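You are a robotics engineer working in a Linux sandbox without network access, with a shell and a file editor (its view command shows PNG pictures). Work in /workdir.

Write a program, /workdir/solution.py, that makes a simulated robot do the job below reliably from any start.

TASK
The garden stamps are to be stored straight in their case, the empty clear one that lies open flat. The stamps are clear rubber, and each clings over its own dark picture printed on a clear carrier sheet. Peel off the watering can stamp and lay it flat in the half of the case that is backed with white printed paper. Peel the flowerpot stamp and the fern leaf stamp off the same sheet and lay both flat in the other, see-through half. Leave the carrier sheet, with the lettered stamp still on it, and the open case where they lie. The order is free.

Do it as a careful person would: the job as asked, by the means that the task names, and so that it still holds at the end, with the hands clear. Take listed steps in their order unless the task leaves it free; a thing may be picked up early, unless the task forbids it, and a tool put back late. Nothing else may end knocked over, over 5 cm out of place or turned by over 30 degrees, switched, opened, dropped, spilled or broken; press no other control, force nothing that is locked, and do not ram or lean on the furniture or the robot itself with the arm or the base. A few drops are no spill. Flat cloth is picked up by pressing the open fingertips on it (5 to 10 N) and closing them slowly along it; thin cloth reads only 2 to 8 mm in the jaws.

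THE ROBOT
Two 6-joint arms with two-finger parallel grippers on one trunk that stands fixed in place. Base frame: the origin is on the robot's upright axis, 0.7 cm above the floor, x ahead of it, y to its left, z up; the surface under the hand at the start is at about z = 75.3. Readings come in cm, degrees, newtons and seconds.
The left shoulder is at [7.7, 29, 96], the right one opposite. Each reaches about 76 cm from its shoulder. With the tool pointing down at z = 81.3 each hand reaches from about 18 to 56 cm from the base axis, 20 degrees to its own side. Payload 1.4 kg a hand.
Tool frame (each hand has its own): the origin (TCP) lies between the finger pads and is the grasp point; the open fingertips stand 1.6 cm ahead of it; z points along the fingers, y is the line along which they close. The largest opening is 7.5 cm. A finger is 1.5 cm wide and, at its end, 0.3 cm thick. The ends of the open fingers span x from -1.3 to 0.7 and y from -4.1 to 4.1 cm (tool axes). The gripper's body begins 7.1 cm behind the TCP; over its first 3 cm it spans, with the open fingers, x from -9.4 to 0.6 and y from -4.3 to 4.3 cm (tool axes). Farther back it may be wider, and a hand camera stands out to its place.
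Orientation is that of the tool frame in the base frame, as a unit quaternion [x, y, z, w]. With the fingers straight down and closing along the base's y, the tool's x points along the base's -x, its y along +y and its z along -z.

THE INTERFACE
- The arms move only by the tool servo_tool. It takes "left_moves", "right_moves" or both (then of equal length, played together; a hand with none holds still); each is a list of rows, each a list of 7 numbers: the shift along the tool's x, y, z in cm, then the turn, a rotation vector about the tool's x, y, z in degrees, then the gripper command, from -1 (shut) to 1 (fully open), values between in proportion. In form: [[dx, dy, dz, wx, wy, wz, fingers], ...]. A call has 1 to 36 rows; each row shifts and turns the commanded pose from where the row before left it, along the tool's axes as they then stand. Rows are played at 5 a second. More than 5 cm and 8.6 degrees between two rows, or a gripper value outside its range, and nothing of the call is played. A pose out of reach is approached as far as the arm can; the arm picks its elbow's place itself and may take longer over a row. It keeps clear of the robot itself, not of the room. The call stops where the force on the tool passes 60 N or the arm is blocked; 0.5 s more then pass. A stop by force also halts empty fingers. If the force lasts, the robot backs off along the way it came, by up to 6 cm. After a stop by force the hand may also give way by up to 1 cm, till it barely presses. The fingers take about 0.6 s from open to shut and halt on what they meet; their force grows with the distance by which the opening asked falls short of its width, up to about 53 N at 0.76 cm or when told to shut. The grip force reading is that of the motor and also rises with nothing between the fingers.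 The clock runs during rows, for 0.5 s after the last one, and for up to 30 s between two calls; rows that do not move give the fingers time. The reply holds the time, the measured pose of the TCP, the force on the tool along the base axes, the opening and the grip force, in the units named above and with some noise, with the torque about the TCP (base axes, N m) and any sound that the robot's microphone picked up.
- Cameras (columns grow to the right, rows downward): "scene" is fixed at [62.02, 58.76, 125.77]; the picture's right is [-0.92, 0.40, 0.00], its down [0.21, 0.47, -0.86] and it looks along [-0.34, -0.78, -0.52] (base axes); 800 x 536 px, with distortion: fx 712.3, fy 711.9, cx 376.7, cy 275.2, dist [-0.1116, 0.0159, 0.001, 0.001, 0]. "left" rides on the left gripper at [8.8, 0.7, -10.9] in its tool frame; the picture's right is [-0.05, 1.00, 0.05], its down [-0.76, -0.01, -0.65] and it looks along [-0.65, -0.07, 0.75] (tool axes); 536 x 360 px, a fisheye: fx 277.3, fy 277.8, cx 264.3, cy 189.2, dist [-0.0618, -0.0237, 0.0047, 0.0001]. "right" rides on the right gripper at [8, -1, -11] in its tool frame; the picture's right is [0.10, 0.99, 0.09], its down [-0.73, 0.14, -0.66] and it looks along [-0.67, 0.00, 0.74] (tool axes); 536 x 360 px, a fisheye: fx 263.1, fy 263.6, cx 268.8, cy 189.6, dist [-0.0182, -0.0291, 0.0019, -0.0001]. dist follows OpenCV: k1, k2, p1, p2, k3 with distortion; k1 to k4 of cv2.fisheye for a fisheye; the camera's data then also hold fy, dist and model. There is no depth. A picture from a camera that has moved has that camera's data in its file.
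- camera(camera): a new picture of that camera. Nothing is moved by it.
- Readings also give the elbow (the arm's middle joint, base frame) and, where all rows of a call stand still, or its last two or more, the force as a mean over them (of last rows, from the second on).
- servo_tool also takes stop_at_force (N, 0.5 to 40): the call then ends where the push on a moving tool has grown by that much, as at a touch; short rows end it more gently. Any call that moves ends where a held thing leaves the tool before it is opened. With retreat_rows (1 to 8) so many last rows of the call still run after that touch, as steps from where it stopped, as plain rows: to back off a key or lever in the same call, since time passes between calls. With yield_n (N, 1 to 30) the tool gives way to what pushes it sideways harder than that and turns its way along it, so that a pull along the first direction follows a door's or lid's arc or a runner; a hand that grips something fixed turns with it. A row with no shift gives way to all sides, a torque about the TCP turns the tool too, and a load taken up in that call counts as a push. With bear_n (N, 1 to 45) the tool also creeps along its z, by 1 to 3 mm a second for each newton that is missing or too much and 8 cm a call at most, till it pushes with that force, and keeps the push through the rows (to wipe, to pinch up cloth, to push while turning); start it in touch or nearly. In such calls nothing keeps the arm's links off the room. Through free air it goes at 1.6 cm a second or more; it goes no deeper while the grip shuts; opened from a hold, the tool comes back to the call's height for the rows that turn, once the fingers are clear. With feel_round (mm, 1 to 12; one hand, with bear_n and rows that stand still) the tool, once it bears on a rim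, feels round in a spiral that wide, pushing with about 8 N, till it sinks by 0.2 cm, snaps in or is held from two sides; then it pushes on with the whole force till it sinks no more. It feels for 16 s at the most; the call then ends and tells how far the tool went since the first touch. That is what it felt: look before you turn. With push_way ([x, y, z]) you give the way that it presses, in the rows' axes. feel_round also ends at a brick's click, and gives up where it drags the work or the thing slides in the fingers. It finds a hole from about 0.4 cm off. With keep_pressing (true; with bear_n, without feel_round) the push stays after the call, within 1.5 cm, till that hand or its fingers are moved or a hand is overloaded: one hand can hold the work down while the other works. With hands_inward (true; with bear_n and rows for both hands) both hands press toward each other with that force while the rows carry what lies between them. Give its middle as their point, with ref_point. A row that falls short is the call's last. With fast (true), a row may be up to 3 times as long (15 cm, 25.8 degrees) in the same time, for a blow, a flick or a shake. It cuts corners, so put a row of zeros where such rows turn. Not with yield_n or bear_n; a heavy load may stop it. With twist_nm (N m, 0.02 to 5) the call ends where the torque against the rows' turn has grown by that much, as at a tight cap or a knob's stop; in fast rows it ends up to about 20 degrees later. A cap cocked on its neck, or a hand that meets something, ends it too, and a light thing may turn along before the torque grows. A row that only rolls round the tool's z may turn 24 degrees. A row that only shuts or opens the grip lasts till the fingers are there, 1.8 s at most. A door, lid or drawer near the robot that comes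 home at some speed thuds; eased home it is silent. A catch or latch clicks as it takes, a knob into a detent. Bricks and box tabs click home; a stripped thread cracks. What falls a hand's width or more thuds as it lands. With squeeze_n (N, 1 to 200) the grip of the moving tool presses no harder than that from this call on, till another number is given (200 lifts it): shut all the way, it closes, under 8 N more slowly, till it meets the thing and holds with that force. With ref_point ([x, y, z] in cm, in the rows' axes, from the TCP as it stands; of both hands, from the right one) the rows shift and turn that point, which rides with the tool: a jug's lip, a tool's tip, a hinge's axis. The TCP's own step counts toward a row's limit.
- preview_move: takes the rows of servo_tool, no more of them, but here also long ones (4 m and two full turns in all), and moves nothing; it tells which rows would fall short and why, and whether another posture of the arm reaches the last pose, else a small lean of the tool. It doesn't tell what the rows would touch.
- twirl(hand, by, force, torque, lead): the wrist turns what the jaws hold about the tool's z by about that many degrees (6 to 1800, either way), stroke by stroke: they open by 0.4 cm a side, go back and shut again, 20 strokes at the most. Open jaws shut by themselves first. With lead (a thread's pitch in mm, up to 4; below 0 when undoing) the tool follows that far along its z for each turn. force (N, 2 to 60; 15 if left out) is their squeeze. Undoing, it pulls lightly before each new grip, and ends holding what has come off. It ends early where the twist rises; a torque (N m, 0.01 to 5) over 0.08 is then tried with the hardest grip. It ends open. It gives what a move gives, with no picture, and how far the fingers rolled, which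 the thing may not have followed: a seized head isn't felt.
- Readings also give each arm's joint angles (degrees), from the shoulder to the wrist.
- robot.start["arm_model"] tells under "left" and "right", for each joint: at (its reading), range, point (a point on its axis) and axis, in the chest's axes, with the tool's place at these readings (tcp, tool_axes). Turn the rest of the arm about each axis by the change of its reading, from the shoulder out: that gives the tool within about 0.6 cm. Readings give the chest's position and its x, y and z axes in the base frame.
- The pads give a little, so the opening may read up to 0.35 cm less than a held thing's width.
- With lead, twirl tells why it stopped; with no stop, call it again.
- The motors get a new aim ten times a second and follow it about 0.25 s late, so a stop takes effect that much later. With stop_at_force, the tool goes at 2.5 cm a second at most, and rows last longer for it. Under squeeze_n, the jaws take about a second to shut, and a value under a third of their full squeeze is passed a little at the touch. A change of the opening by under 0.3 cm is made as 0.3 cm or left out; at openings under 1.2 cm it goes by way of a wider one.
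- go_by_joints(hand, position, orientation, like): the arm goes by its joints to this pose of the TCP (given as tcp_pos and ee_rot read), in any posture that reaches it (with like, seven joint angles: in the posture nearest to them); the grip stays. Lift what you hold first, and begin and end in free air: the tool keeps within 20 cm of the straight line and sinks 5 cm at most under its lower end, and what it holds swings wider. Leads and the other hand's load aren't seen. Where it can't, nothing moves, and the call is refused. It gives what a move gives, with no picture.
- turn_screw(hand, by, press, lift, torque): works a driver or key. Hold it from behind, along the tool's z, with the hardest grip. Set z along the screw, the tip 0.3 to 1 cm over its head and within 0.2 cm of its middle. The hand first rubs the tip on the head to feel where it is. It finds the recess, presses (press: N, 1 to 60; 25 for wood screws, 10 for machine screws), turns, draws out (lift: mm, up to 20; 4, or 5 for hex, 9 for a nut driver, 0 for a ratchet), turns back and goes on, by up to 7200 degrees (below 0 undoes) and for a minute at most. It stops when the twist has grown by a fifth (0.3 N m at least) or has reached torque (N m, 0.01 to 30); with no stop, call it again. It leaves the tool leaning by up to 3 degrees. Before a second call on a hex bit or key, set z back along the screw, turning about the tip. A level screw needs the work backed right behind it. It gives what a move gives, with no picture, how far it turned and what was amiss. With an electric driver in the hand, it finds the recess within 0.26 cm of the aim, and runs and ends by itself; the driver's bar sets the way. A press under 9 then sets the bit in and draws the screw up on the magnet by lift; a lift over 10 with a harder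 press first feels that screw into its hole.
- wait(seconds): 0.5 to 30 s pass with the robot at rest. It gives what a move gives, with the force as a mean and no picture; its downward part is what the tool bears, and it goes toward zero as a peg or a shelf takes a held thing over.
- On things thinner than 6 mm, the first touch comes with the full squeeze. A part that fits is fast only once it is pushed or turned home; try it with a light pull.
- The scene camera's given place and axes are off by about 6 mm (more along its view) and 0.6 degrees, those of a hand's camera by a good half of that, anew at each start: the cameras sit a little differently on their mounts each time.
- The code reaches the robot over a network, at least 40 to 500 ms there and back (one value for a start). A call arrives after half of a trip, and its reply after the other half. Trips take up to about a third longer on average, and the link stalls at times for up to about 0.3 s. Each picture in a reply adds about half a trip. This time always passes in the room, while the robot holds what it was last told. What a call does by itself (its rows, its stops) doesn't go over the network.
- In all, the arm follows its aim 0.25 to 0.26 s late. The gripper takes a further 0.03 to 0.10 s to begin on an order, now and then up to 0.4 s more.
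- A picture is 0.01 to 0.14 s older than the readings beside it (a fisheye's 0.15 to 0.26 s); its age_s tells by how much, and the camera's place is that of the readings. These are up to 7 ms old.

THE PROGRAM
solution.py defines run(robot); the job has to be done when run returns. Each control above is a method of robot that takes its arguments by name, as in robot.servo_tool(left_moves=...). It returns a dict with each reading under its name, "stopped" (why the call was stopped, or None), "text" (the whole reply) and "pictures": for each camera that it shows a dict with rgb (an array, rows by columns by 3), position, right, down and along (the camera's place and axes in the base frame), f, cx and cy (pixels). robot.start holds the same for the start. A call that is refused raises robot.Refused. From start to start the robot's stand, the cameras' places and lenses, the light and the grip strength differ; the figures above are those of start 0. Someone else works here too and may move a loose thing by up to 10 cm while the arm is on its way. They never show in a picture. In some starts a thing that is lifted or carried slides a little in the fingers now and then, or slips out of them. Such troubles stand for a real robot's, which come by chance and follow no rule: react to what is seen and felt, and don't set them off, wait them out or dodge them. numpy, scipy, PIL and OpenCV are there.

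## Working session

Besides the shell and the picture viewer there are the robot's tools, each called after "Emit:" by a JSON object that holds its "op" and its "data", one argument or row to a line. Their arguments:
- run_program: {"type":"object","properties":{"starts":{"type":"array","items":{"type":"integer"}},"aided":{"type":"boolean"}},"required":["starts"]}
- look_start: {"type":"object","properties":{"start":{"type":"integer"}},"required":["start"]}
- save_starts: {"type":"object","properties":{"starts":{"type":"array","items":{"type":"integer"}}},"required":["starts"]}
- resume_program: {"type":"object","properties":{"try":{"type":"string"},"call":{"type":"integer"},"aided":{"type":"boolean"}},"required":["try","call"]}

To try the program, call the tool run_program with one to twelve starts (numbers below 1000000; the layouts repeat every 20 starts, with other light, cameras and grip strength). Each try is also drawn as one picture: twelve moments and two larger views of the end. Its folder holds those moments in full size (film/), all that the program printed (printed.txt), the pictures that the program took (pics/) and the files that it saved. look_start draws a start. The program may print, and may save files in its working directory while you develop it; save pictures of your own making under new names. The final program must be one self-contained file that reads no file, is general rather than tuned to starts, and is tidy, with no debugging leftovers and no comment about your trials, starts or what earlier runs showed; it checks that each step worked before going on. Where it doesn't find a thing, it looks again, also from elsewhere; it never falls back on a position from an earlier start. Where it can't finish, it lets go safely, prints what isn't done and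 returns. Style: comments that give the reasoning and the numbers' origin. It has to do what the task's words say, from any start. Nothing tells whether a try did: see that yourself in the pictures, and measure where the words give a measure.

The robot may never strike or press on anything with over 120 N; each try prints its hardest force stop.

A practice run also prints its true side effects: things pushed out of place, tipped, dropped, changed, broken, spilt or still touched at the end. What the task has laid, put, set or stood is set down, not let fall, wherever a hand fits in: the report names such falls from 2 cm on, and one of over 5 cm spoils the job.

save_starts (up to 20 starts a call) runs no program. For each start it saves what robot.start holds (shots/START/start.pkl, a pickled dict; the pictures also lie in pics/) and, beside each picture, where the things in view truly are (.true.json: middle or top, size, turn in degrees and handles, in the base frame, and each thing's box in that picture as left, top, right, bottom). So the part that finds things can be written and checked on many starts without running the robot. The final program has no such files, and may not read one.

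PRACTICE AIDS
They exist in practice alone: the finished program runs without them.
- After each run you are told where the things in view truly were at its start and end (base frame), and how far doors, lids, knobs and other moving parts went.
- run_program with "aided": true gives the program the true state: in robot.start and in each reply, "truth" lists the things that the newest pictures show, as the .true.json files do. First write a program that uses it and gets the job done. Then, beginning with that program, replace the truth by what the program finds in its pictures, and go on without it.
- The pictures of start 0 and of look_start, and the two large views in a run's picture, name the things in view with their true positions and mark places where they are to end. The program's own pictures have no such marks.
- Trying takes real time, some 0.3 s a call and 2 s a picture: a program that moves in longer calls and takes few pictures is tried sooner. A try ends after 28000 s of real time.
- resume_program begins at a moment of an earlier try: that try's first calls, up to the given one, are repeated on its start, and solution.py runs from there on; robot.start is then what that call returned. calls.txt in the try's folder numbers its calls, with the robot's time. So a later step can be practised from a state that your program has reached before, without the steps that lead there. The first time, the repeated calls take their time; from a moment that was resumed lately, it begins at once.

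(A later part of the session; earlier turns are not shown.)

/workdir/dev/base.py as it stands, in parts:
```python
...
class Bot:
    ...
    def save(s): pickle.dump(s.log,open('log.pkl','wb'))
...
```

Emit:
{"op": "run_program", "data": {
  "starts": [110,111,112,113,114,115,116,117,118,119]
}}

```text
start 110: the program ran to its end; ended at 339 s after 261 calls; force stops 0; side effects: none; picture: runs/038_start110/film.png
truly, at the start (base frame, cm): watering can stamp middle [56.2, 11.3, 77.3], turned 5.0 degrees; garden stamp case cover tray top [38.3, 11.7, 77.2], turned -85.0 degrees; flowerpot stamp middle [55.2, 0.4, 77.3], turned 5.0 degrees; garden stamp case base tray top [39.6, -3.1, 77.2], turned -85.0 degrees; fern stamp middle [59.3, 2.2, 77.3], turned 5.0 degrees; garden stamp case lid middle [38.3, 12.3, 77.2], turned to 90.0 degrees (shut 0.0, open 90.0); garden stamp case sleeve middle [38.3, 11.8, 76.9], turned to -0.0 degrees (shut 0.0, open 5.0); garden stamp case spine middle [39.0, 4.3, 77.0], turned to 90.0 degrees (shut 0.0, open 90.0); garden stamp case middle [39.6, -3.3, 77.3], turned -85.0 degrees; thank-you stamp middle [56.8, 7.0, 77.3], turned 5.0 degrees; watering can stamp sheet middle [56.9, 6.4, 77.1], turned 5.0 degrees; cardstock sheet middle [59.7, 31.7, 76.9], its own corners [[50.5, 37.7, 76.9], [50.9, 25.1, 76.9], [69.0, 25.7, 76.9], [68.5, 38.4, 76.9]], 100% lying open; cardstock sheet middle [58.9, 47.2, 76.9], its own corners [[49.1, 52.4, 76.9], [50.7, 39.8, 76.9], [68.6, 42.0, 76.9], [67.1, 54.6, 76.9]], 100% lying open; desk mat middle [74.1, 7.8, 77.0], turned -85.0 degrees
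truly, at the end (base frame, cm): watering can stamp middle [40.5, 12.0, 77.3], turned 5.0 degrees; garden stamp case cover tray top [38.3, 11.7, 77.2], turned -85.0 degrees; flowerpot stamp middle [43.9, -3.2, 77.3], turned 6.0 degrees; garden stamp case base tray top [39.6, -3.1, 77.2], turned -85.0 degrees; fern stamp middle [39.0, -3.0, 77.3], turned 5.0 degrees; garden stamp case lid middle [38.3, 12.3, 77.2], turned to 90.0 degrees (shut 0.0, open 90.0); garden stamp case sleeve middle [38.3, 11.8, 76.9], turned to -0.0 degrees (shut 0.0, open 5.0); garden stamp case spine middle [38.9, 4.3, 77.0], turned to 90.0 degrees (shut 0.0, open 90.0); garden stamp case middle [39.6, -3.3, 77.3], turned -85.0 degrees; cardstock sheet middle [59.7, 31.7, 76.9], its own corners [[50.5, 37.7, 76.9], [50.9, 25.1, 76.9], [69.0, 25.7, 76.9], [68.5, 38.4, 76.9]], 100% lying open; cardstock sheet middle [58.9, 47.2, 76.9], its own corners [[49.1, 52.4, 76.9], [50.7, 39.8, 76.9], [68.6, 42.0, 76.9], [67.1, 54.6, 76.9]], 100% lying open; thank-you stamp middle [57.2, 5.9, 77.3], turned 6.0 degrees; watering can stamp sheet middle [57.3, 5.3, 77.1], turned 6.0 degrees
truly, parts that move: garden stamp case lid turns from 0 (shut) to 90 (open) degrees: 90 at the start, 90 to 90 on the way, 90 at the end; garden stamp case sleeve turns from 0 (shut) to 5 (open) degrees: -0 at the start, -0 to -0 on the way, -0 at the end; garden stamp case spine turns from 0 (shut) to 90 (open) degrees: 90 at the start, 90 to 90 on the way, 90 at the end; tea stamp case spine turns from 0 (shut) to 90 (open) degrees: -0 at the start, -0 to -0 on the way, -0 at the end; butterfly stamp case spine turns from 0 (shut) to 90 (open) degrees: 0 at the start, 0 to 0 on the way, 0 at the end; tea stamp case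 sleeve turns from 0 (shut) to 5 (open) degrees: -0 at the start, -0 to -0 on the way, -0 at the end; tea stamp case lid turns from 0 (shut) to 90 (open) degrees: -0 at the start, -0 to -0 on the way, -0 at the end

start 111: the program ran to its end; ended at 339 s after 254 calls; force stops 0; side effects: none; picture: runs/038_start111/film.png
truly, at the start (base frame, cm): watering can stamp middle [48.3, 5.2, 77.3], turned 6.0 degrees; garden stamp case cover tray top [30.5, 5.2, 77.3], turned -84.0 degrees; flowerpot stamp middle [47.5, -5.8, 77.4], turned 6.0 degrees; garden stamp case base tray top [32.0, -9.6, 77.3], turned -84.0 degrees; fern stamp middle [51.6, -3.9, 77.4], turned 6.0 degrees; garden stamp case middle [32.1, -9.8, 77.3], turned -84.0 degrees; garden stamp case lid middle [30.4, 5.8, 77.2], turned to 90.0 degrees (shut 0.0, open 90.0); garden stamp case sleeve middle [30.5, 5.3, 77.0], turned to -0.0 degrees (shut 0.0, open 5.0); garden stamp case spine middle [31.3, -2.2, 77.1], turned to 90.0 degrees (shut 0.0, open 90.0); cardstock sheet middle [51.4, 25.6, 77.0], its own corners [[42.1, 31.5, 77.0], [42.7, 18.8, 77.0], [60.8, 19.8, 77.0], [60.1, 32.4, 77.0]], 100% lying open; thank-you stamp middle [49.0, 0.8, 77.3], turned 6.0 degrees; watering can stamp sheet middle [49.1, 0.2, 77.2], turned 6.0 degrees; cardstock sheet middle [50.3, 41.1, 77.0], its own corners [[40.4, 46.1, 77.0], [42.2, 33.5, 77.0], [60.1, 36.1, 77.0], [58.4, 48.6, 77.0]], 100% lying open; desk mat middle [66.3, 2.1, 77.1], turned -84.0 degrees; butterfly stamp case spine middle [72.6, 32.0, 87.3], turned to 0.0 degrees (shut 0.0, open 90.0); snowflake stamp case spine middle [72.6, 34.8, 87.3], turned to 0.0 degrees (shut 0.0, open 90.0)
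truly, at the end (base frame, cm): watering can stamp middle [32.7, 5.8, 77.4], turned 5.0 degrees; garden stamp case cover tray top [30.4, 5.2, 77.3], turned -84.0 degrees; flowerpot stamp middle [36.6, -9.3, 77.4], turned 6.0 degrees; garden stamp case base tray top [32.0, -9.6, 77.3], turned -84.0 degrees; fern stamp middle [31.0, -9.9, 77.4], turned 6.0 degrees; garden stamp case middle [32.0, -9.8, 77.3], turned -84.0 degrees; cardstock sheet middle [51.4, 25.6, 77.0], its own corners [[42.1, 31.5, 77.0], [42.7, 18.8, 77.0], [60.8, 19.8, 77.0], [60.1, 32.4, 77.0]], 100% lying open; garden stamp case lid middle [30.4, 5.8, 77.2], turned to 90.0 degrees (shut 0.0, open 90.0); garden stamp case sleeve middle [30.4, 5.3, 77.0], turned to -0.0 degrees (shut 0.0, open 5.0); cardstock sheet middle [50.3, 41.1, 77.0], its own corners [[40.4, 46.1, 77.0], [42.2, 33.5, 77.0], [60.1, 36.1, 77.0], [58.4, 48.6, 77.0]], 100% lying open; garden stamp case spine middle [31.2, -2.2, 77.1], turned to 90.0 degrees (shut 0.0, open 90.0); thank-you stamp middle [49.1, 0.4, 77.4], turned 7.0 degrees; watering can stamp sheet middle [49.2, -0.2, 77.2], turned 7.0 degrees; grid paper pad middle [64.0, -45.5, 77.4], turned -84.0 degrees; tea stamp case spine middle [69.5, -23.8, 78.3], turned to -0.0 degrees (shut 0.0, open 90.0); tea stamp case sleeve middle [70.3, -30.4, 79.0], turned to -0.0 degrees (shut 0.0, open 5.0)
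truly, parts that move: garden stamp case lid turns from 0 (shut) to 90 (open) degrees: 90 at the start, 90 to 90 on the way, 90 at the end; garden stamp case sleeve turns from 0 (shut) to 5 (open) degrees: -0 at the start, -0 to -0 on the way, -0 at the end; garden stamp case spine turns from 0 (shut) to 90 (open) degrees: 90 at the start, 90 to 90 on the way, 90 at the end; butterfly stamp case spine turns from 0 (shut) to 90 (open) degrees: 0 at the start, 0 to 0 on the way, 0 at the end; snowflake stamp case spine turns from 0 (shut) to 90 (open) degrees: 0 at the start, 0 to 0 on the way, 0 at the end; tea stamp case spine turns from 0 (shut) to 90 (open) degrees: -0 at the start, -0 to -0 on the way, -0 at the end; tea stamp case sleeve turns from 0 (shut) to 5 (open) degrees: -0 at the start, -0 to -0 on the way, -0 at the end

start 112: the program ran to its end; ended at 484 s after 289 calls; force stops 0; side effects: none; picture: runs/038_start112/film.png
truly, at the start (base frame, cm): watering can stamp middle [55.6, 0.9, 76.2], turned 4.0 degrees; garden stamp case cover tray top [37.7, 1.5, 76.1], turned -86.0 degrees; flowerpot stamp middle [54.4, -10.0, 76.2], turned 4.0 degrees; garden stamp case base tray top [38.8, -13.3, 76.1], turned -86.0 degrees; fern stamp middle [58.6, -8.3, 76.2], turned 4.0 degrees; garden stamp case middle [38.8, -13.5, 76.2], turned -86.0 degrees; garden stamp case spine middle [38.3, -5.9, 75.9], turned to 90.0 degrees (shut 0.0, open 90.0); garden stamp case lid middle [37.7, 2.1, 76.1], turned to 90.0 degrees (shut 0.0, open 90.0); garden stamp case sleeve middle [37.7, 1.7, 75.9], turned to -0.0 degrees (shut 0.0, open 5.0); watering can stamp sheet middle [56.2, -4.0, 76.0], turned 4.0 degrees; thank-you stamp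 middle [56.2, -3.5, 76.2], turned 4.0 degrees; cardstock sheet middle [59.4, 21.2, 75.9], its own corners [[50.2, 27.4, 75.9], [50.4, 14.7, 75.9], [68.5, 15.1, 75.9], [68.3, 27.8, 75.9]], 100% lying open
truly, at the end (base frame, cm): watering can stamp middle [41.8, 1.9, 76.3], turned 4.0 degrees; garden stamp case cover tray top [38.7, 1.6, 76.1], turned -86.0 degrees; flowerpot stamp middle [44.2, -13.1, 76.3], turned 4.0 degrees; garden stamp case base tray top [39.7, -13.3, 76.1], turned -86.0 degrees; fern stamp middle [38.7, -13.6, 76.3], turned 5.0 degrees; garden stamp case middle [39.8, -13.4, 76.2], turned -86.0 degrees; garden stamp case spine middle [39.2, -5.8, 75.9], turned to 90.0 degrees (shut 0.0, open 90.0); garden stamp case lid middle [38.6, 2.2, 76.1], turned to 90.0 degrees (shut 0.0, open 90.0); garden stamp case sleeve middle [38.7, 1.7, 75.9], turned to -0.0 degrees (shut 0.0, open 5.0); cardstock sheet middle [59.4, 21.2, 75.9], its own corners [[50.2, 27.4, 75.9], [50.4, 14.7, 75.9], [68.5, 15.1, 75.9], [68.3, 27.8, 75.9]], 100% lying open; cardstock sheet middle [58.7, 36.7, 75.9], its own corners [[49.1, 42.1, 75.9], [50.4, 29.5, 75.9], [68.4, 31.4, 75.9], [67.0, 44.0, 75.9]], 100% lying open; watering can stamp sheet middle [56.2, -4.8, 76.1], turned 5.0 degrees; thank-you stamp middle [56.2, -4.2, 76.2], turned 5.0 degrees
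truly, parts that move: garden stamp case spine turns from 0 (shut) to 90 (open) degrees: 90 at the start, 90 to 90 on the way, 90 at the end; garden stamp case lid turns from 0 (shut) to 90 (open) degrees: 90 at the start, 90 to 90 on the way, 90 at the end; garden stamp case sleeve turns from 0 (shut) to 5 (open) degrees: -0 at the start, -0 to -0 on the way, -0 at the end; tea stamp case spine turns from 0 (shut) to 90 (open) degrees: -0 at the start, -0 to -0 on the way, -0 at the end; butterfly stamp case spine turns from 0 (shut) to 90 (open) degrees: 0 at the start, 0 to 0 on the way, 0 at the end; tea stamp case sleeve turns from 0 (shut) to 5 (open) degrees: -0 at the start, -0 to -0 on the way, -0 at the end

start 113: the program ran to its end; ended at 456 s after 325 calls; force stops 0; side effects: none; picture: runs/038_start113/film.png
truly, at the start (base frame, cm): watering can stamp middle [52.0, 2.2, 76.6], turned 0.0 degrees; garden stamp case cover tray top [34.3, 3.9, 76.5], turned -90.0 degrees; flowerpot stamp middle [50.2, -8.7, 76.6], turned 0.0 degrees; garden stamp case base tray top [34.4, -11.0, 76.5], turned -90.0 degrees; fern stamp middle [54.4, -7.2, 76.6], turned 0.0 degrees; garden stamp case lid middle [34.3, 4.5, 76.5], turned to 90.0 degrees (shut 0.0, open 90.0); garden stamp case sleeve middle [34.3, 4.1, 76.3], turned to -0.0 degrees (shut 0.0, open 5.0); garden stamp case spine middle [34.4, -3.5, 76.3], turned to 90.0 degrees (shut 0.0, open 90.0); garden stamp case middle [34.4, -11.1, 76.6], turned -90.0 degrees; cardstock sheet middle [57.2, 22.2, 76.2], its own corners [[48.4, 28.9, 76.2], [47.8, 16.3, 76.2], [65.9, 15.4, 76.2], [66.5, 28.1, 76.2]], 100% lying open; thank-you stamp middle [52.3, -2.3, 76.6], turned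 0.0 degrees; watering can stamp sheet middle [52.3, -2.9, 76.4], turned 0.0 degrees; cardstock sheet middle [57.6, 37.7, 76.2], its own corners [[48.3, 43.7, 76.2], [48.8, 31.0, 76.2], [66.9, 31.7, 76.2], [66.4, 44.4, 76.2]], 100% lying open; desk mat middle [69.6, -2.7, 76.3], turned -90.0 degrees; butterfly stamp case spine middle [78.9, 26.4, 86.5], turned to 0.0 degrees (shut 0.0, open 90.0)
truly, at the end (base frame, cm): watering can stamp middle [36.0, 4.0, 76.7], turned 2.0 degrees; garden stamp case cover tray top [34.2, 3.9, 76.5], turned -90.0 degrees; flowerpot stamp middle [38.8, -11.5, 76.7], turned -1.0 degrees; garden stamp case base tray top [34.2, -11.0, 76.5], turned -90.0 degrees; fern stamp middle [33.3, -11.7, 76.7], turned 0.0 degrees; garden stamp case middle [34.2, -11.2, 76.6], turned -90.0 degrees; garden stamp case lid middle [34.2, 4.5, 76.5], turned to 90.0 degrees (shut 0.0, open 90.0); garden stamp case sleeve middle [34.2, 4.0, 76.3], turned to -0.0 degrees (shut 0.0, open 5.0); garden stamp case spine middle [34.2, -3.5, 76.3], turned to 90.0 degrees (shut 0.0, open 90.0); cardstock sheet middle [57.2, 22.2, 76.2], its own corners [[48.4, 28.9, 76.2], [47.8, 16.3, 76.2], [65.9, 15.4, 76.2], [66.5, 28.1, 76.2]], 100% lying open; cardstock sheet middle [57.6, 37.7, 76.2], its own corners [[48.3, 43.7, 76.2], [48.8, 31.0, 76.2], [66.9, 31.7, 76.2], [66.4, 44.4, 76.2]], 100% lying open; watering can stamp sheet middle [52.3, -3.0, 76.5], turned 1.0 degrees; thank-you stamp middle [52.3, -2.4, 76.6], turned 1.0 degrees; grid paper pad middle [62.6, -49.8, 76.6], turned -90.0 degrees; tea stamp case spine middle [70.3, -28.8, 77.6], turned to -0.0 degrees (shut 0.0, open 90.0); tea stamp case sleeve middle [70.4, -35.4, 78.3], turned to -0.0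 degrees (shut 0.0, open 5.0)
truly, parts that move: garden stamp case lid turns from 0 (shut) to 90 (open) degrees: 90 at the start, 90 to 90 on the way, 90 at the end; garden stamp case sleeve turns from 0 (shut) to 5 (open) degrees: -0 at the start, -0 to -0 on the way, -0 at the end; garden stamp case spine turns from 0 (shut) to 90 (open) degrees: 90 at the start, 90 to 90 on the way, 90 at the end; butterfly stamp case spine turns from 0 (shut) to 90 (open) degrees: 0 at the start, 0 to 0 on the way, 0 at the end; tea stamp case spine turns from 0 (shut) to 90 (open) degrees: -0 at the start, -0 to -0 on the way, -0 at the end; tea stamp case sleeve turns from 0 (shut) to 5 (open) degrees: -0 at the start, -0 to -0 on the way, -0 at the end

start 114: the program ran to its end; ended at 334 s after 258 calls; force stops 0; side effects: none; picture: runs/038_start114/film.png
truly, at the start (base frame, cm): watering can stamp middle [53.8, 4.9, 75.4], turned 2.0 degrees; garden stamp case cover tray top [36.1, 6.1, 75.4], turned -88.0 degrees; flowerpot stamp middle [52.4, -6.0, 75.4], turned 2.0 degrees; garden stamp case base tray top [36.7, -8.8, 75.4], turned -88.0 degrees; fern stamp middle [56.5, -4.4, 75.4], turned 2.0 degrees; garden stamp case middle [36.7, -8.9, 75.4], turned -88.0 degrees; garden stamp case spine middle [36.4, -1.3, 75.2], turned to 90.0 degrees (shut 0.0, open 90.0); garden stamp case lid middle [36.0, 6.7, 75.3], turned to 90.0 degrees (shut 0.0, open 90.0); garden stamp case sleeve middle [36.1, 6.2, 75.1], turned to -0.0 degrees (shut 0.0, open 5.0); watering can stamp sheet middle [54.3, -0.1, 75.3], turned 2.0 degrees; thank-you stamp middle [54.3, 0.5, 75.4], turned 2.0 degrees; cardstock sheet middle [58.3, 25.1, 75.1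], its own corners [[49.4, 31.6, 75.1], [49.2, 18.9, 75.1], [67.3, 18.6, 75.1], [67.5, 31.3, 75.1]], 100% lying open; tea stamp case spine middle [73.1, -25.4, 76.4], turned to -0.0 degrees (shut 0.0, open 90.0); desk mat middle [71.6, 0.6, 75.2], turned -88.0 degrees; tea stamp case sleeve middle [73.4, -32.0, 77.1], turned to -0.0 degrees (shut 0.0, open 5.0); tea stamp case lid middle [73.4, -32.5, 76.9], turned to -0.0 degrees (shut 0.0, open 90.0)
truly, at the end (base frame, cm): watering can stamp middle [38.1, 6.0, 75.5], turned 1.0 degrees; garden stamp case cover tray top [36.0, 5.9, 75.4], turned -88.0 degrees; flowerpot stamp middle [40.8, -9.3, 75.5], turned 1.0 degrees; garden stamp case base tray top [36.4, -9.0, 75.4], turned -88.0 degrees; fern stamp middle [36.0, -9.3, 75.5], turned 1.0 degrees; garden stamp case middle [36.4, -9.1, 75.4], turned -88.0 degrees; garden stamp case lid middle [36.0, 6.5, 75.3], turned to 90.0 degrees (shut 0.0, open 90.0); garden stamp case sleeve middle [36.0, 6.0, 75.1], turned to -0.0 degrees (shut 0.0, open 5.0); garden stamp case spine middle [36.2, -1.5, 75.2], turned to 90.0 degrees (shut 0.0, open 90.0); cardstock sheet middle [58.3, 25.1, 75.1], its own corners [[49.4, 31.6, 75.1], [49.2, 18.9, 75.1], [67.3, 18.6, 75.1], [67.5, 31.3, 75.1]], 100% lying open; cardstock sheet middle [58.2, 40.6, 75.1], its own corners [[48.7, 46.3, 75.1], [49.7, 33.6, 75.1], [67.7, 34.9, 75.1], [66.8, 47.6, 75.1]], 100% lying open; watering can stamp sheet middle [54.3, -0.5, 75.3], turned 3.0 degrees; thank-you stamp middle [54.2, 0.1, 75.5], turned 3.0 degrees; grid paper pad middle [66.2, -46.7, 75.5], turned -88.0 degrees
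truly, parts that move: garden stamp case spine turns from 0 (shut) to 90 (open) degrees: 90 at the start, 90 to 90 on the way, 90 at the end; garden stamp case lid turns from 0 (shut) to 90 (open) degrees: 90 at the start, 90 to 90 on the way, 90 at the end; garden stamp case sleeve turns from 0 (shut) to 5 (open) degrees: -0 at the start, -0 to -0 on the way, -0 at the end; tea stamp case spine turns from 0 (shut) to 90 (open) degrees: -0 at the start, -0 to -0 on the way, -0 at the end; tea stamp case sleeve turns from 0 (shut) to 5 (open) degrees: -0 at the start, -0 to -0 on the way, -0 at the end; tea stamp case lid turns from 0 (shut) to 90 (open) degrees: -0 at the start, -0 to -0 on the way, -0 at the end

start 115: the program ran to its end; ended at 369 s after 256 calls; force stops 0; side effects: none; picture: runs/038_start115/film.png
truly, at the start (base frame, cm): watering can stamp middle [46.1, -0.2, 76.3], turned 4.0 degrees; garden stamp case cover tray top [28.2, 0.4, 76.2], turned -86.0 degrees; flowerpot stamp middle [45.0, -11.1, 76.3], turned 4.0 degrees; garden stamp case base tray top [29.4, -14.5, 76.2], turned -86.0 degrees; fern stamp middle [49.1, -9.3, 76.3], turned 4.0 degrees; garden stamp case middle [29.4, -14.6, 76.3], turned -86.0 degrees; garden stamp case spine middle [28.8, -7.0, 76.1], turned to 90.0 degrees (shut 0.0, open 90.0); cardstock sheet middle [49.1, 35.7, 76.0], its own corners [[39.4, 41.0, 76.0], [40.8, 28.3, 76.0], [58.8, 30.4, 76.0], [57.4, 43.0, 76.0]], 100% lying open; watering can stamp sheet middle [46.7, -5.1, 76.2], turned 4.0 degrees; thank-you stamp middle [46.7, -4.5, 76.3], turned 4.0 degrees; garden stamp case sleeve middle [28.2, 0.5, 76.0], turned to -0.0 degrees (shut 0.0, open 5.0); garden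 stamp case lid middle [28.2, 1.0, 76.2], turned to 90.0 degrees (shut 0.0, open 90.0); cardstock sheet middle [49.8, 20.2, 76.0], its own corners [[40.6, 26.3, 76.0], [40.9, 13.6, 76.0], [59.0, 14.0, 76.0], [58.7, 26.7, 76.0]], 100% lying open; tea stamp case spine middle [66.5, -29.7, 77.3], turned to -0.0 degrees (shut 0.0, open 90.0); desk mat middle [64.0, -3.8, 76.0], turned -86.0 degrees; tea stamp case sleeve middle [67.0, -36.4, 78.0], turned to -0.0 degrees (shut 0.0, open 5.0)
truly, at the end (base frame, cm): watering can stamp middle [31.2, -0.4, 76.4], turned 3.0 degrees; garden stamp case cover tray top [28.2, 0.2, 76.3], turned -85.0 degrees; flowerpot stamp middle [33.8, -14.5, 76.4], turned 4.0 degrees; garden stamp case base tray top [29.3, -14.6, 76.2], turned -85.0 degrees; fern stamp middle [28.2, -15.2, 76.4], turned 4.0 degrees; garden stamp case middle [29.4, -14.8, 76.3], turned -85.0 degrees; cardstock sheet middle [49.1, 35.7, 76.0], its own corners [[39.4, 41.0, 76.0], [40.8, 28.3, 76.0], [58.8, 30.4, 76.0], [57.4, 43.0, 76.0]], 100% lying open; garden stamp case spine middle [28.7, -7.2, 76.1], turned to 90.0 degrees (shut 0.0, open 90.0); cardstock sheet middle [49.8, 20.2, 76.0], its own corners [[40.6, 26.3, 76.0], [40.9, 13.6, 76.0], [59.0, 14.0, 76.0], [58.7, 26.7, 76.0]], 100% lying open; garden stamp case lid middle [28.1, 0.8, 76.2], turned to 90.0 degrees (shut 0.0, open 90.0); garden stamp case sleeve middle [28.1, 0.4, 76.0], turned to -0.0 degrees (shut 0.0, open 5.0); watering can stamp sheet middle [46.8, -5.1, 76.2], turned 4.0 degrees; thank-you stamp middle [46.7, -4.5, 76.4], turned 4.0 degrees; tea stamp case spine middle [66.5, -29.7, 77.3], turned to -0.0 degrees (shut 0.0, open 90.0); tea stamp case sleeve middle [67.0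, -36.4, 78.0], turned to -0.0 degrees (shut 0.0, open 5.0); tea stamp case lid middle [67.0, -36.9, 77.8], turned to -0.0 degrees (shut 0.0, open 90.0)
truly, parts that move: garden stamp case spine turns from 0 (shut) to 90 (open) degrees: 90 at the start, 90 to 90 on the way, 90 at the end; garden stamp case sleeve turns from 0 (shut) to 5 (open) degrees: -0 at the start, -0 to -0 on the way, -0 at the end; garden stamp case lid turns from 0 (shut) to 90 (open) degrees: 90 at the start, 90 to 90 on the way, 90 at the end; tea stamp case spine turns from 0 (shut) to 90 (open) degrees: -0 at the start, -0 to -0 on the way, -0 at the end; tea stamp case sleeve turns from 0 (shut) to 5 (open) degrees: -0 at the start, -0 to -0 on the way, -0 at the end; leaf stamp case spine turns from 0 (shut) to 90 (open) degrees: 0 at the start, 0 to 0 on the way, 0 at the end; snowflake stamp case spine turns from 0 (shut) to 90 (open) degrees: 0 at the start, 0 to 0 on the way, 0 at the end; tea stamp case lid turns from 0 (shut) to 90 (open) degrees: -0 at the start, -0 to -0 on the way, -0 at the end

start 116: the program ran to its end; ended at 485 s after 375 calls; force stops 0; side effects: none; picture: runs/038_start116/film.png
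truly, at the start (base frame, cm): watering can stamp middle [57.5, 9.8, 77.1], turned 0.0 degrees; garden stamp case cover tray top [39.7, 11.8, 77.0], turned -90.0 degrees; flowerpot stamp middle [55.5, -1.0, 77.1], turned 0.0 degrees; garden stamp case base tray top [39.7, -3.1, 77.0], turned -90.0 degrees; fern stamp middle [59.7, 0.4, 77.1], turned 0.0 degrees; garden stamp case lid middle [39.7, 12.4, 77.0], turned to 90.0 degrees (shut 0.0, open 90.0); garden stamp case middle [39.7, -3.3, 77.1], turned -90.0 degrees; garden stamp case sleeve middle [39.7, 11.9, 76.8], turned to -0.0 degrees (shut 0.0, open 5.0); garden stamp case spine middle [39.7, 4.4, 76.8], turned to 90.0 degrees (shut 0.0, open 90.0); thank-you stamp middle [57.7, 5.4, 77.1], turned 0.0 degrees; watering can stamp sheet middle [57.7, 4.8, 76.9], turned 0.0 degrees; cardstock sheet middle [62.8, 29.8, 76.8], its own corners [[54.1, 36.6, 76.8], [53.4, 24.0, 76.8], [71.5, 23.0, 76.8], [72.2, 35.6, 76.8]], 100% lying open
truly, at the end (base frame, cm): watering can stamp middle [42.9, 11.6, 77.2], turned -2.0 degrees; garden stamp case cover tray top [40.0, 11.6, 77.0], turned -90.0 degrees; flowerpot stamp middle [44.6, -3.7, 77.2], turned -2.0 degrees; garden stamp case base tray top [40.0, -3.3, 77.0], turned -90.0 degrees; fern stamp middle [39.3, -3.2, 77.2], turned 0.0 degrees; garden stamp case lid middle [40.0, 12.2, 77.0], turned to 90.0 degrees (shut 0.0, open 90.0); garden stamp case sleeve middle [40.0, 11.8, 76.8], turned to -0.0 degrees (shut 0.0, open 5.0); garden stamp case spine middle [40.0, 4.2, 76.8], turned to 90.0 degrees (shut 0.0, open 90.0); garden stamp case middle [40.0, -3.4, 77.1], turned -90.0 degrees; cardstock sheet middle [62.8, 29.8, 76.8], its own corners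 [[54.1, 36.6, 76.8], [53.4, 24.0, 76.8], [71.5, 23.0, 76.8], [72.2, 35.6, 76.8]], 100% lying open; thank-you stamp middle [57.2, 4.9, 77.1], turned 1.0 degrees; watering can stamp sheet middle [57.3, 4.3, 77.0], turned 1.0 degrees; cardstock sheet middle [63.4, 45.3, 76.8], its own corners [[54.1, 51.4, 76.8], [54.5, 38.7, 76.8], [72.6, 39.2, 76.8], [72.2, 51.9, 76.8]], 100% lying open; grid paper pad middle [67.5, -42.2, 77.1], turned -90.0 degrees
truly, parts that move: garden stamp case lid turns from 0 (shut) to 90 (open) degrees: 90 at the start, 90 to 90 on the way, 90 at the end; garden stamp case sleeve turns from 0 (shut) to 5 (open) degrees: -0 at the start, -0 to -0 on the way, -0 at the end; garden stamp case spine turns from 0 (shut) to 90 (open) degrees: 90 at the start, 90 to 90 on the way, 90 at the end; tea stamp case spine turns from 0 (shut) to 90 (open) degrees: -0 at the start, -0 to -0 on the way, -0 at the end; butterfly stamp case spine turns from 0 (shut) to 90 (open) degrees: 0 at the start, 0 to 0 on the way, 0 at the end; tea stamp case sleeve turns from 0 (shut) to 5 (open) degrees: -0 at the start, -0 to -0 on the way, -0 at the end; tea stamp case lid turns from 0 (shut) to 90 (open) degrees: -0 at the start, -0 to -0 on the way, -0 at the end

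start 117: the program ran to its end; ended at 437 s after 286 calls; force stops 0; side effects: none; picture: runs/038_start117/film.png
truly, at the start (base frame, cm): watering can stamp middle [62.7, 5.3, 75.7], turned -4.0 degrees; garden stamp case cover tray top [45.1, 8.5, 75.6], turned -94.0 degrees; flowerpot stamp middle [59.9, -5.3, 75.7], turned -4.0 degrees; garden stamp case base tray top [44.0, -6.3, 75.6], turned -94.0 degrees; fern stamp middle [64.3, -4.2, 75.7], turned -4.0 degrees; garden stamp case lid middle [45.2, 9.2, 75.6], turned to 90.0 degrees (shut 0.0, open 90.0); garden stamp case sleeve middle [45.1, 8.7, 75.4], turned to -0.0 degrees (shut 0.0, open 5.0); garden stamp case spine middle [44.6, 1.2, 75.4], turned to 90.0 degrees (shut 0.0, open 90.0); garden stamp case middle [44.0, -6.5, 75.7], turned -94.0 degrees; thank-you stamp middle [62.6, 0.9, 75.7], turned -4.0 degrees; watering can stamp sheet middle [62.5, 0.3, 75.5], turned -4.0 degrees; cardstock sheet middle [69.4, 24.8, 75.3], its own corners [[61.3, 32.3, 75.3], [59.6, 19.7, 75.3], [77.6, 17.4, 75.3], [79.2, 30.0, 75.3]], 100% lying open
truly, at the end (base frame, cm): watering can stamp middle [47.5, 8.5, 75.8], turned -10.0 degrees; garden stamp case cover tray top [44.9, 8.4, 75.6], turned -95.0 degrees; flowerpot stamp middle [47.8, -7.3, 75.8], turned -5.0 degrees; garden stamp case base tray top [43.6, -6.5, 75.6], turned -95.0 degrees; fern stamp middle [42.5, -7.1, 75.8], turned -4.0 degrees; garden stamp case lid middle [44.9, 9.0, 75.6], turned to 90.0 degrees (shut 0.0, open 90.0); garden stamp case sleeve middle [44.9, 8.5, 75.4], turned to -0.0 degrees (shut 0.0, open 5.0); garden stamp case middle [43.6, -6.6, 75.7], turned -95.0 degrees; garden stamp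 case spine middle [44.2, 1.0, 75.4], turned to 90.0 degrees (shut 0.0, open 90.0); cardstock sheet middle [69.4, 24.8, 75.3], its own corners [[61.3, 32.3, 75.3], [59.6, 19.7, 75.3], [77.6, 17.4, 75.3], [79.2, 30.0, 75.3]], 100% lying open
truly, parts that move: garden stamp case lid turns from 0 (shut) to 90 (open) degrees: 90 at the start, 90 to 90 on the way, 90 at the end; garden stamp case sleeve turns from 0 (shut) to 5 (open) degrees: -0 at the start, -0 to -0 on the way, -0 at the end; garden stamp case spine turns from 0 (shut) to 90 (open) degrees: 90 at the start, 90 to 90 on the way, 90 at the end; tea stamp case spine turns from 0 (shut) to 90 (open) degrees: -0 at the start, -0 to -0 on the way, -0 at the end; tea stamp case sleeve turns from 0 (shut) to 5 (open) degrees: -0 at the start, -0 to -0 on the way, -0 at the end

start 118: the program ran to its end; ended at 430 s after 282 calls; force stops 0; side effects: none; picture: runs/038_start118/film.png
truly, at the start (base frame, cm): watering can stamp middle [48.4, 2.5, 77.1], turned 6.0 degrees; garden stamp case cover tray top [30.6, 2.7, 77.1], turned -84.0 degrees; flowerpot stamp middle [47.6, -8.4, 77.1], turned 6.0 degrees; garden stamp case base tray top [32.0, -12.2, 77.1], turned -84.0 degrees; fern stamp middle [51.6, -6.6, 77.1], turned 6.0 degrees; garden stamp case lid middle [30.5, 3.3, 77.0], turned to 90.0 degrees (shut 0.0, open 90.0); garden stamp case sleeve middle [30.5, 2.8, 76.8], turned to -0.0 degrees (shut 0.0, open 5.0); garden stamp case spine middle [31.3, -4.7, 76.9], turned to 90.0 degrees (shut 0.0, open 90.0); garden stamp case middle [32.1, -12.3, 77.1], turned -84.0 degrees; thank-you stamp middle [49.1, -1.8, 77.1], turned 6.0 degrees; watering can stamp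 sheet middle [49.2, -2.4, 77.0], turned 6.0 degrees; cardstock sheet middle [51.6, 23.0, 76.8], its own corners [[42.3, 28.9, 76.8], [42.9, 16.2, 76.8], [61.0, 17.0, 76.8], [60.4, 29.7, 76.8]], 100% lying open; cardstock sheet middle [50.6, 38.4, 76.8], its own corners [[40.8, 43.5, 76.8], [42.5, 30.9, 76.8], [60.4, 33.3, 76.8], [58.7, 45.9, 76.8]], 100% lying open; tea stamp case spine middle [69.5, -26.5, 78.1], turned to -0.0 degrees (shut 0.0, open 90.0); desk mat middle [66.4, -0.7, 76.9], turned -84.0 degrees; tea stamp case sleeve middle [70.1, -33.2, 78.8], turned to -0.0 degrees (shut 0.0, open 5.0)
truly, at the end (base frame, cm): watering can stamp middle [33.4, 2.2, 77.2], turned 2.0 degrees; garden stamp case cover tray top [30.5, 2.5, 77.1], turned -84.0 degrees; flowerpot stamp middle [36.5, -12.0, 77.2], turned 3.0 degrees; garden stamp case base tray top [32.0, -12.3, 77.1], turned -84.0 degrees; fern stamp middle [31.2, -12.5, 77.2], turned 4.0 degrees; garden stamp case middle [32.0, -12.4, 77.1], turned -84.0 degrees; cardstock sheet middle [51.6, 23.0, 76.8], its own corners [[42.3, 28.9, 76.8], [42.9, 16.2, 76.8], [61.0, 17.0, 76.8], [60.4, 29.7, 76.8]], 100% lying open; garden stamp case spine middle [31.2, -4.8, 76.9], turned to 90.0 degrees (shut 0.0, open 90.0); cardstock sheet middle [50.6, 38.4, 76.8], its own corners [[40.8, 43.5, 76.8], [42.5, 30.9, 76.8], [60.4, 33.3, 76.8], [58.7, 45.9, 76.8]], 100% lying open; garden stamp case lid middle [30.4, 3.2, 77.0], turned to 90.0 degrees (shut 0.0, open 90.0); garden stamp case sleeve middle [30.4, 2.7, 76.8], turned to -0.0 degrees (shut 0.0, open 5.0); watering can stamp sheet middle [49.2, -2.3, 77.0], turned 6.0 degrees; thank-you stamp middle [49.2, -1.7, 77.2], turned 6.0 degrees; tea stamp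 case spine middle [69.5, -26.5, 78.1], turned to -0.0 degrees (shut 0.0, open 90.0); grid paper pad middle [63.8, -48.2, 77.2], turned -84.0 degrees; tea stamp case sleeve middle [70.1, -33.2, 78.8], turned to -0.0 degrees (shut 0.0, open 5.0)
truly, parts that move: garden stamp case lid turns from 0 (shut) to 90 (open) degrees: 90 at the start, 90 to 90 on the way, 90 at the end; garden stamp case sleeve turns from 0 (shut) to 5 (open) degrees: -0 at the start, -0 to -0 on the way, -0 at the end; garden stamp case spine turns from 0 (shut) to 90 (open) degrees: 90 at the start, 90 to 90 on the way, 90 at the end; tea stamp case spine turns from 0 (shut) to 90 (open) degrees: -0 at the start, -0 to -0 on the way, -0 at the end; tea stamp case sleeve turns from 0 (shut) to 5 (open) degrees: -0 at the start, -0 to -0 on the way, -0 at the end; tea stamp case lid turns from 0 (shut) to 90 (open) degrees: -0 at the start, -0 to -0 on the way, -0 at the end; leaf stamp case spine turns from 0 (shut) to 90 (open) degrees: 0 at the start, 0 to 0 on the way, 0 at the end; butterfly stamp case spine turns from 0 (shut) to 90 (open) degrees: 0 at the start, 0 to 0 on the way, 0 at the end

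start 119: the program ran to its end; ended at 471 s after 321 calls; force stops 0; side effects: none; picture: runs/038_start119/film.png
truly, at the start (base frame, cm): watering can stamp middle [47.6, 2.4, 77.1], turned 6.0 degrees; garden stamp case cover tray top [29.8, 2.6, 77.1], turned -84.0 degrees; flowerpot stamp middle [46.7, -8.6, 77.1], turned 6.0 degrees; garden stamp case base tray top [31.2, -12.3, 77.1], turned -84.0 degrees; fern stamp middle [50.8, -6.7, 77.1], turned 6.0 degrees; garden stamp case lid middle [29.7, 3.2, 77.0], turned to 90.0 degrees (shut 0.0, open 90.0); garden stamp case sleeve middle [29.8, 2.7, 76.8], turned to -0.0 degrees (shut 0.0, open 5.0); garden stamp case middle [31.2, -12.4, 77.1], turned -84.0 degrees; garden stamp case spine middle [30.5, -4.8, 76.9], turned to 90.0 degrees (shut 0.0, open 90.0); thank-you stamp middle [48.3, -2.0, 77.1], turned 6.0 degrees; watering can stamp sheet middle [48.4, -2.6, 77.0], turned 6.0 degrees; cardstock sheet middle [50.9, 22.8, 76.8], its own corners [[41.6, 28.7, 76.8], [42.1, 16.1, 76.8], [60.2, 16.9, 76.8], [59.6, 29.6, 76.8]], 100% lying open; cardstock sheet middle [49.9, 38.3, 76.8], its own corners [[40.1, 43.4, 76.8], [41.7, 30.8, 76.8], [59.7, 33.2, 76.8], [58.0, 45.8, 76.8]], 100% lying open; tea stamp case spine middle [68.6, -26.7, 78.1], turned to -0.0 degrees (shut 0.0, open 90.0); desk mat middle [65.6, -0.9, 76.9], turned -84.0 degrees; tea stamp case sleeve middle [69.3, -33.4, 78.8], turned to -0.0 degrees (shut 0.0, open 5.0)
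truly, at the end (base frame, cm): watering can stamp middle [32.0, 1.9, 77.2], turned 4.0 degrees; garden stamp case cover tray top [29.8, 2.6, 77.1], turned -85.0 degrees; flowerpot stamp middle [35.2, -12.0, 77.2], turned 5.0 degrees; garden stamp case base tray top [31.1, -12.3, 77.1], turned -85.0 degrees; fern stamp middle [29.8, -13.2, 77.2], turned 6.0 degrees; garden stamp case middle [31.1, -12.4, 77.1], turned -85.0 degrees; cardstock sheet middle [50.9, 22.8, 76.8], its own corners [[41.6, 28.7, 76.8], [42.1, 16.1, 76.8], [60.2, 16.9, 76.8], [59.6, 29.6, 76.8]], 100% lying open; cardstock sheet middle [49.9, 38.3, 76.8], its own corners [[40.1, 43.4, 76.8], [41.7, 30.8, 76.8], [59.7, 33.2, 76.8], [58.0, 45.8, 76.8]], 100% lying open; garden stamp case spine middle [30.4, -4.8, 76.9], turned to 90.0 degrees (shut 0.0, open 90.0); garden stamp case lid middle [29.8, 3.2, 77.0], turned to 90.0 degrees (shut 0.0, open 90.0); garden stamp case sleeve middle [29.8, 2.7, 76.8], turned to -0.0 degrees (shut 0.0, open 5.0); watering can stamp sheet middle [48.5, -3.5, 77.0], turned 7.0 degrees; thank-you stamp middle [48.4, -3.0, 77.2], turned 7.0 degrees; tea stamp case spine middle [68.6, -26.7, 78.1], turned to -0.0 degrees (shut 0.0, open 90.0); grid paper pad middle [62.9, -48.4, 77.2], turned -84.0 degrees; tea stamp case sleeve middle [69.3, -33.4, 78.8], turned to -0.0 degrees (shut 0.0, open 5.0)
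truly, parts that move: garden stamp case lid turns from 0 (shut) to 90 (open) degrees: 90 at the start, 90 to 90 on the way, 90 at the end; garden stamp case sleeve turns from 0 (shut) to 5 (open) degrees: -0 at the start, -0 to -0 on the way, -0 at the end; garden stamp case spine turns from 0 (shut) to 90 (open) degrees: 90 at the start, 90 to 90 on the way, 90 at the end; tea stamp case spine turns from 0 (shut) to 90 (open) degrees: -0 at the start, -0 to -0 on the way, -0 at the end; tea stamp case sleeve turns from 0 (shut) to 5 (open) degrees: -0 at the start, -0 to -0 on the way, -0 at the end; leaf stamp case spine turns from 0 (shut) to 90 (open) degrees: 0 at the start, 0 to 0 on the way, 0 at the end; butterfly stamp case spine turns from 0 (shut) to 90 (open) degrees: 0 at the start, 0 to 0 on the way, 0 at the end
```

```bash
cd /workdir && for d in runs/038_*; do echo "== $d: $(cat $d/printed.txt | tr '\n' '|')"; done; ls runs/038_start117 runs/038_start117/film; cp -r src dev/src_v7
```

```text
== runs/038_start110: 
== runs/038_start111: 
== runs/038_start112: 
== runs/038_start113: 
== runs/038_start114: 
== runs/038_start115: 
== runs/038_start116: 
== runs/038_start117: 
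== runs/038_start118: 
== runs/038_start119: 
runs/038_start117:
calls.txt
film
film.png
pics
printed.txt
solution.py

runs/038_start117/film:
00_0s.png
01_25s.png
02_49s.png
03_69s.png
04_93s.png
05_118s.png
06_152s.png
07_192s.png
08_237s.png
09_280s.png
10_356s.png
11_437s.png
```

View /workdir/runs/038_start117/film.png

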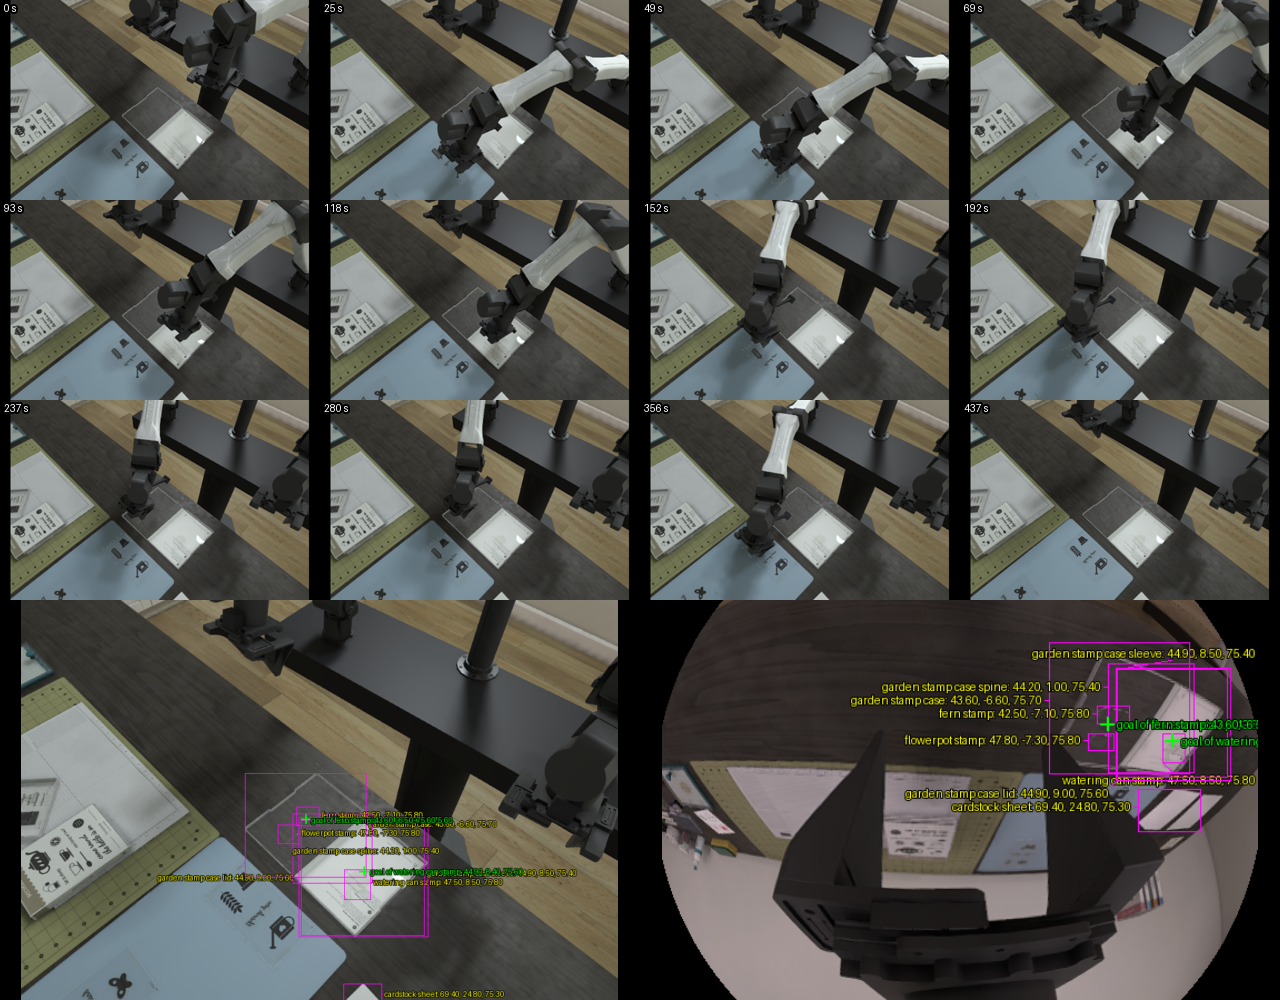

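```bash
cd /workdir && python3 -c "
from PIL import Image
a=Image.open('runs/038_start117/film/00_0s.png');b=Image.open('runs/038_start117/film/11_437s.png')
print(a.size)
import glob
fs=sorted(glob.glob('runs/038_start117/film/*.png'))
W=Image.new('RGB',(4*400,3*340))
for i,f in enumerate(fs):
    W.paste(Image.open(f).crop((220,330,420,500)).resize((400,340),Image.LANCZOS),((i%4)*400,(i//4)*340))
W.save('/tmp/m117.png')
"; ls runs/038_start117/pics | head -5; ls runs/038_start117/pics | wc -l; cat runs/038_start117/pics/000_scene.json
```

```text
(640, 400)
000_left.json
000_left.png
000_right.json
000_right.png
000_scene.json
132
{"position": [76.51, 25.37, 148.18], "right": [-0.6517, 0.7584, 0.0], "down": [0.6225, 0.5349, -0.5713], "along": [-0.4333, -0.3723, -0.8208], "f": 609.0, "cx": 400.3, "cy": 265.0, "fy": 609.0, "dist": [-0.0403, 0.0188, 0.0009, 0.0006, 0], "model": "radial", "age_s": 0.116}
```

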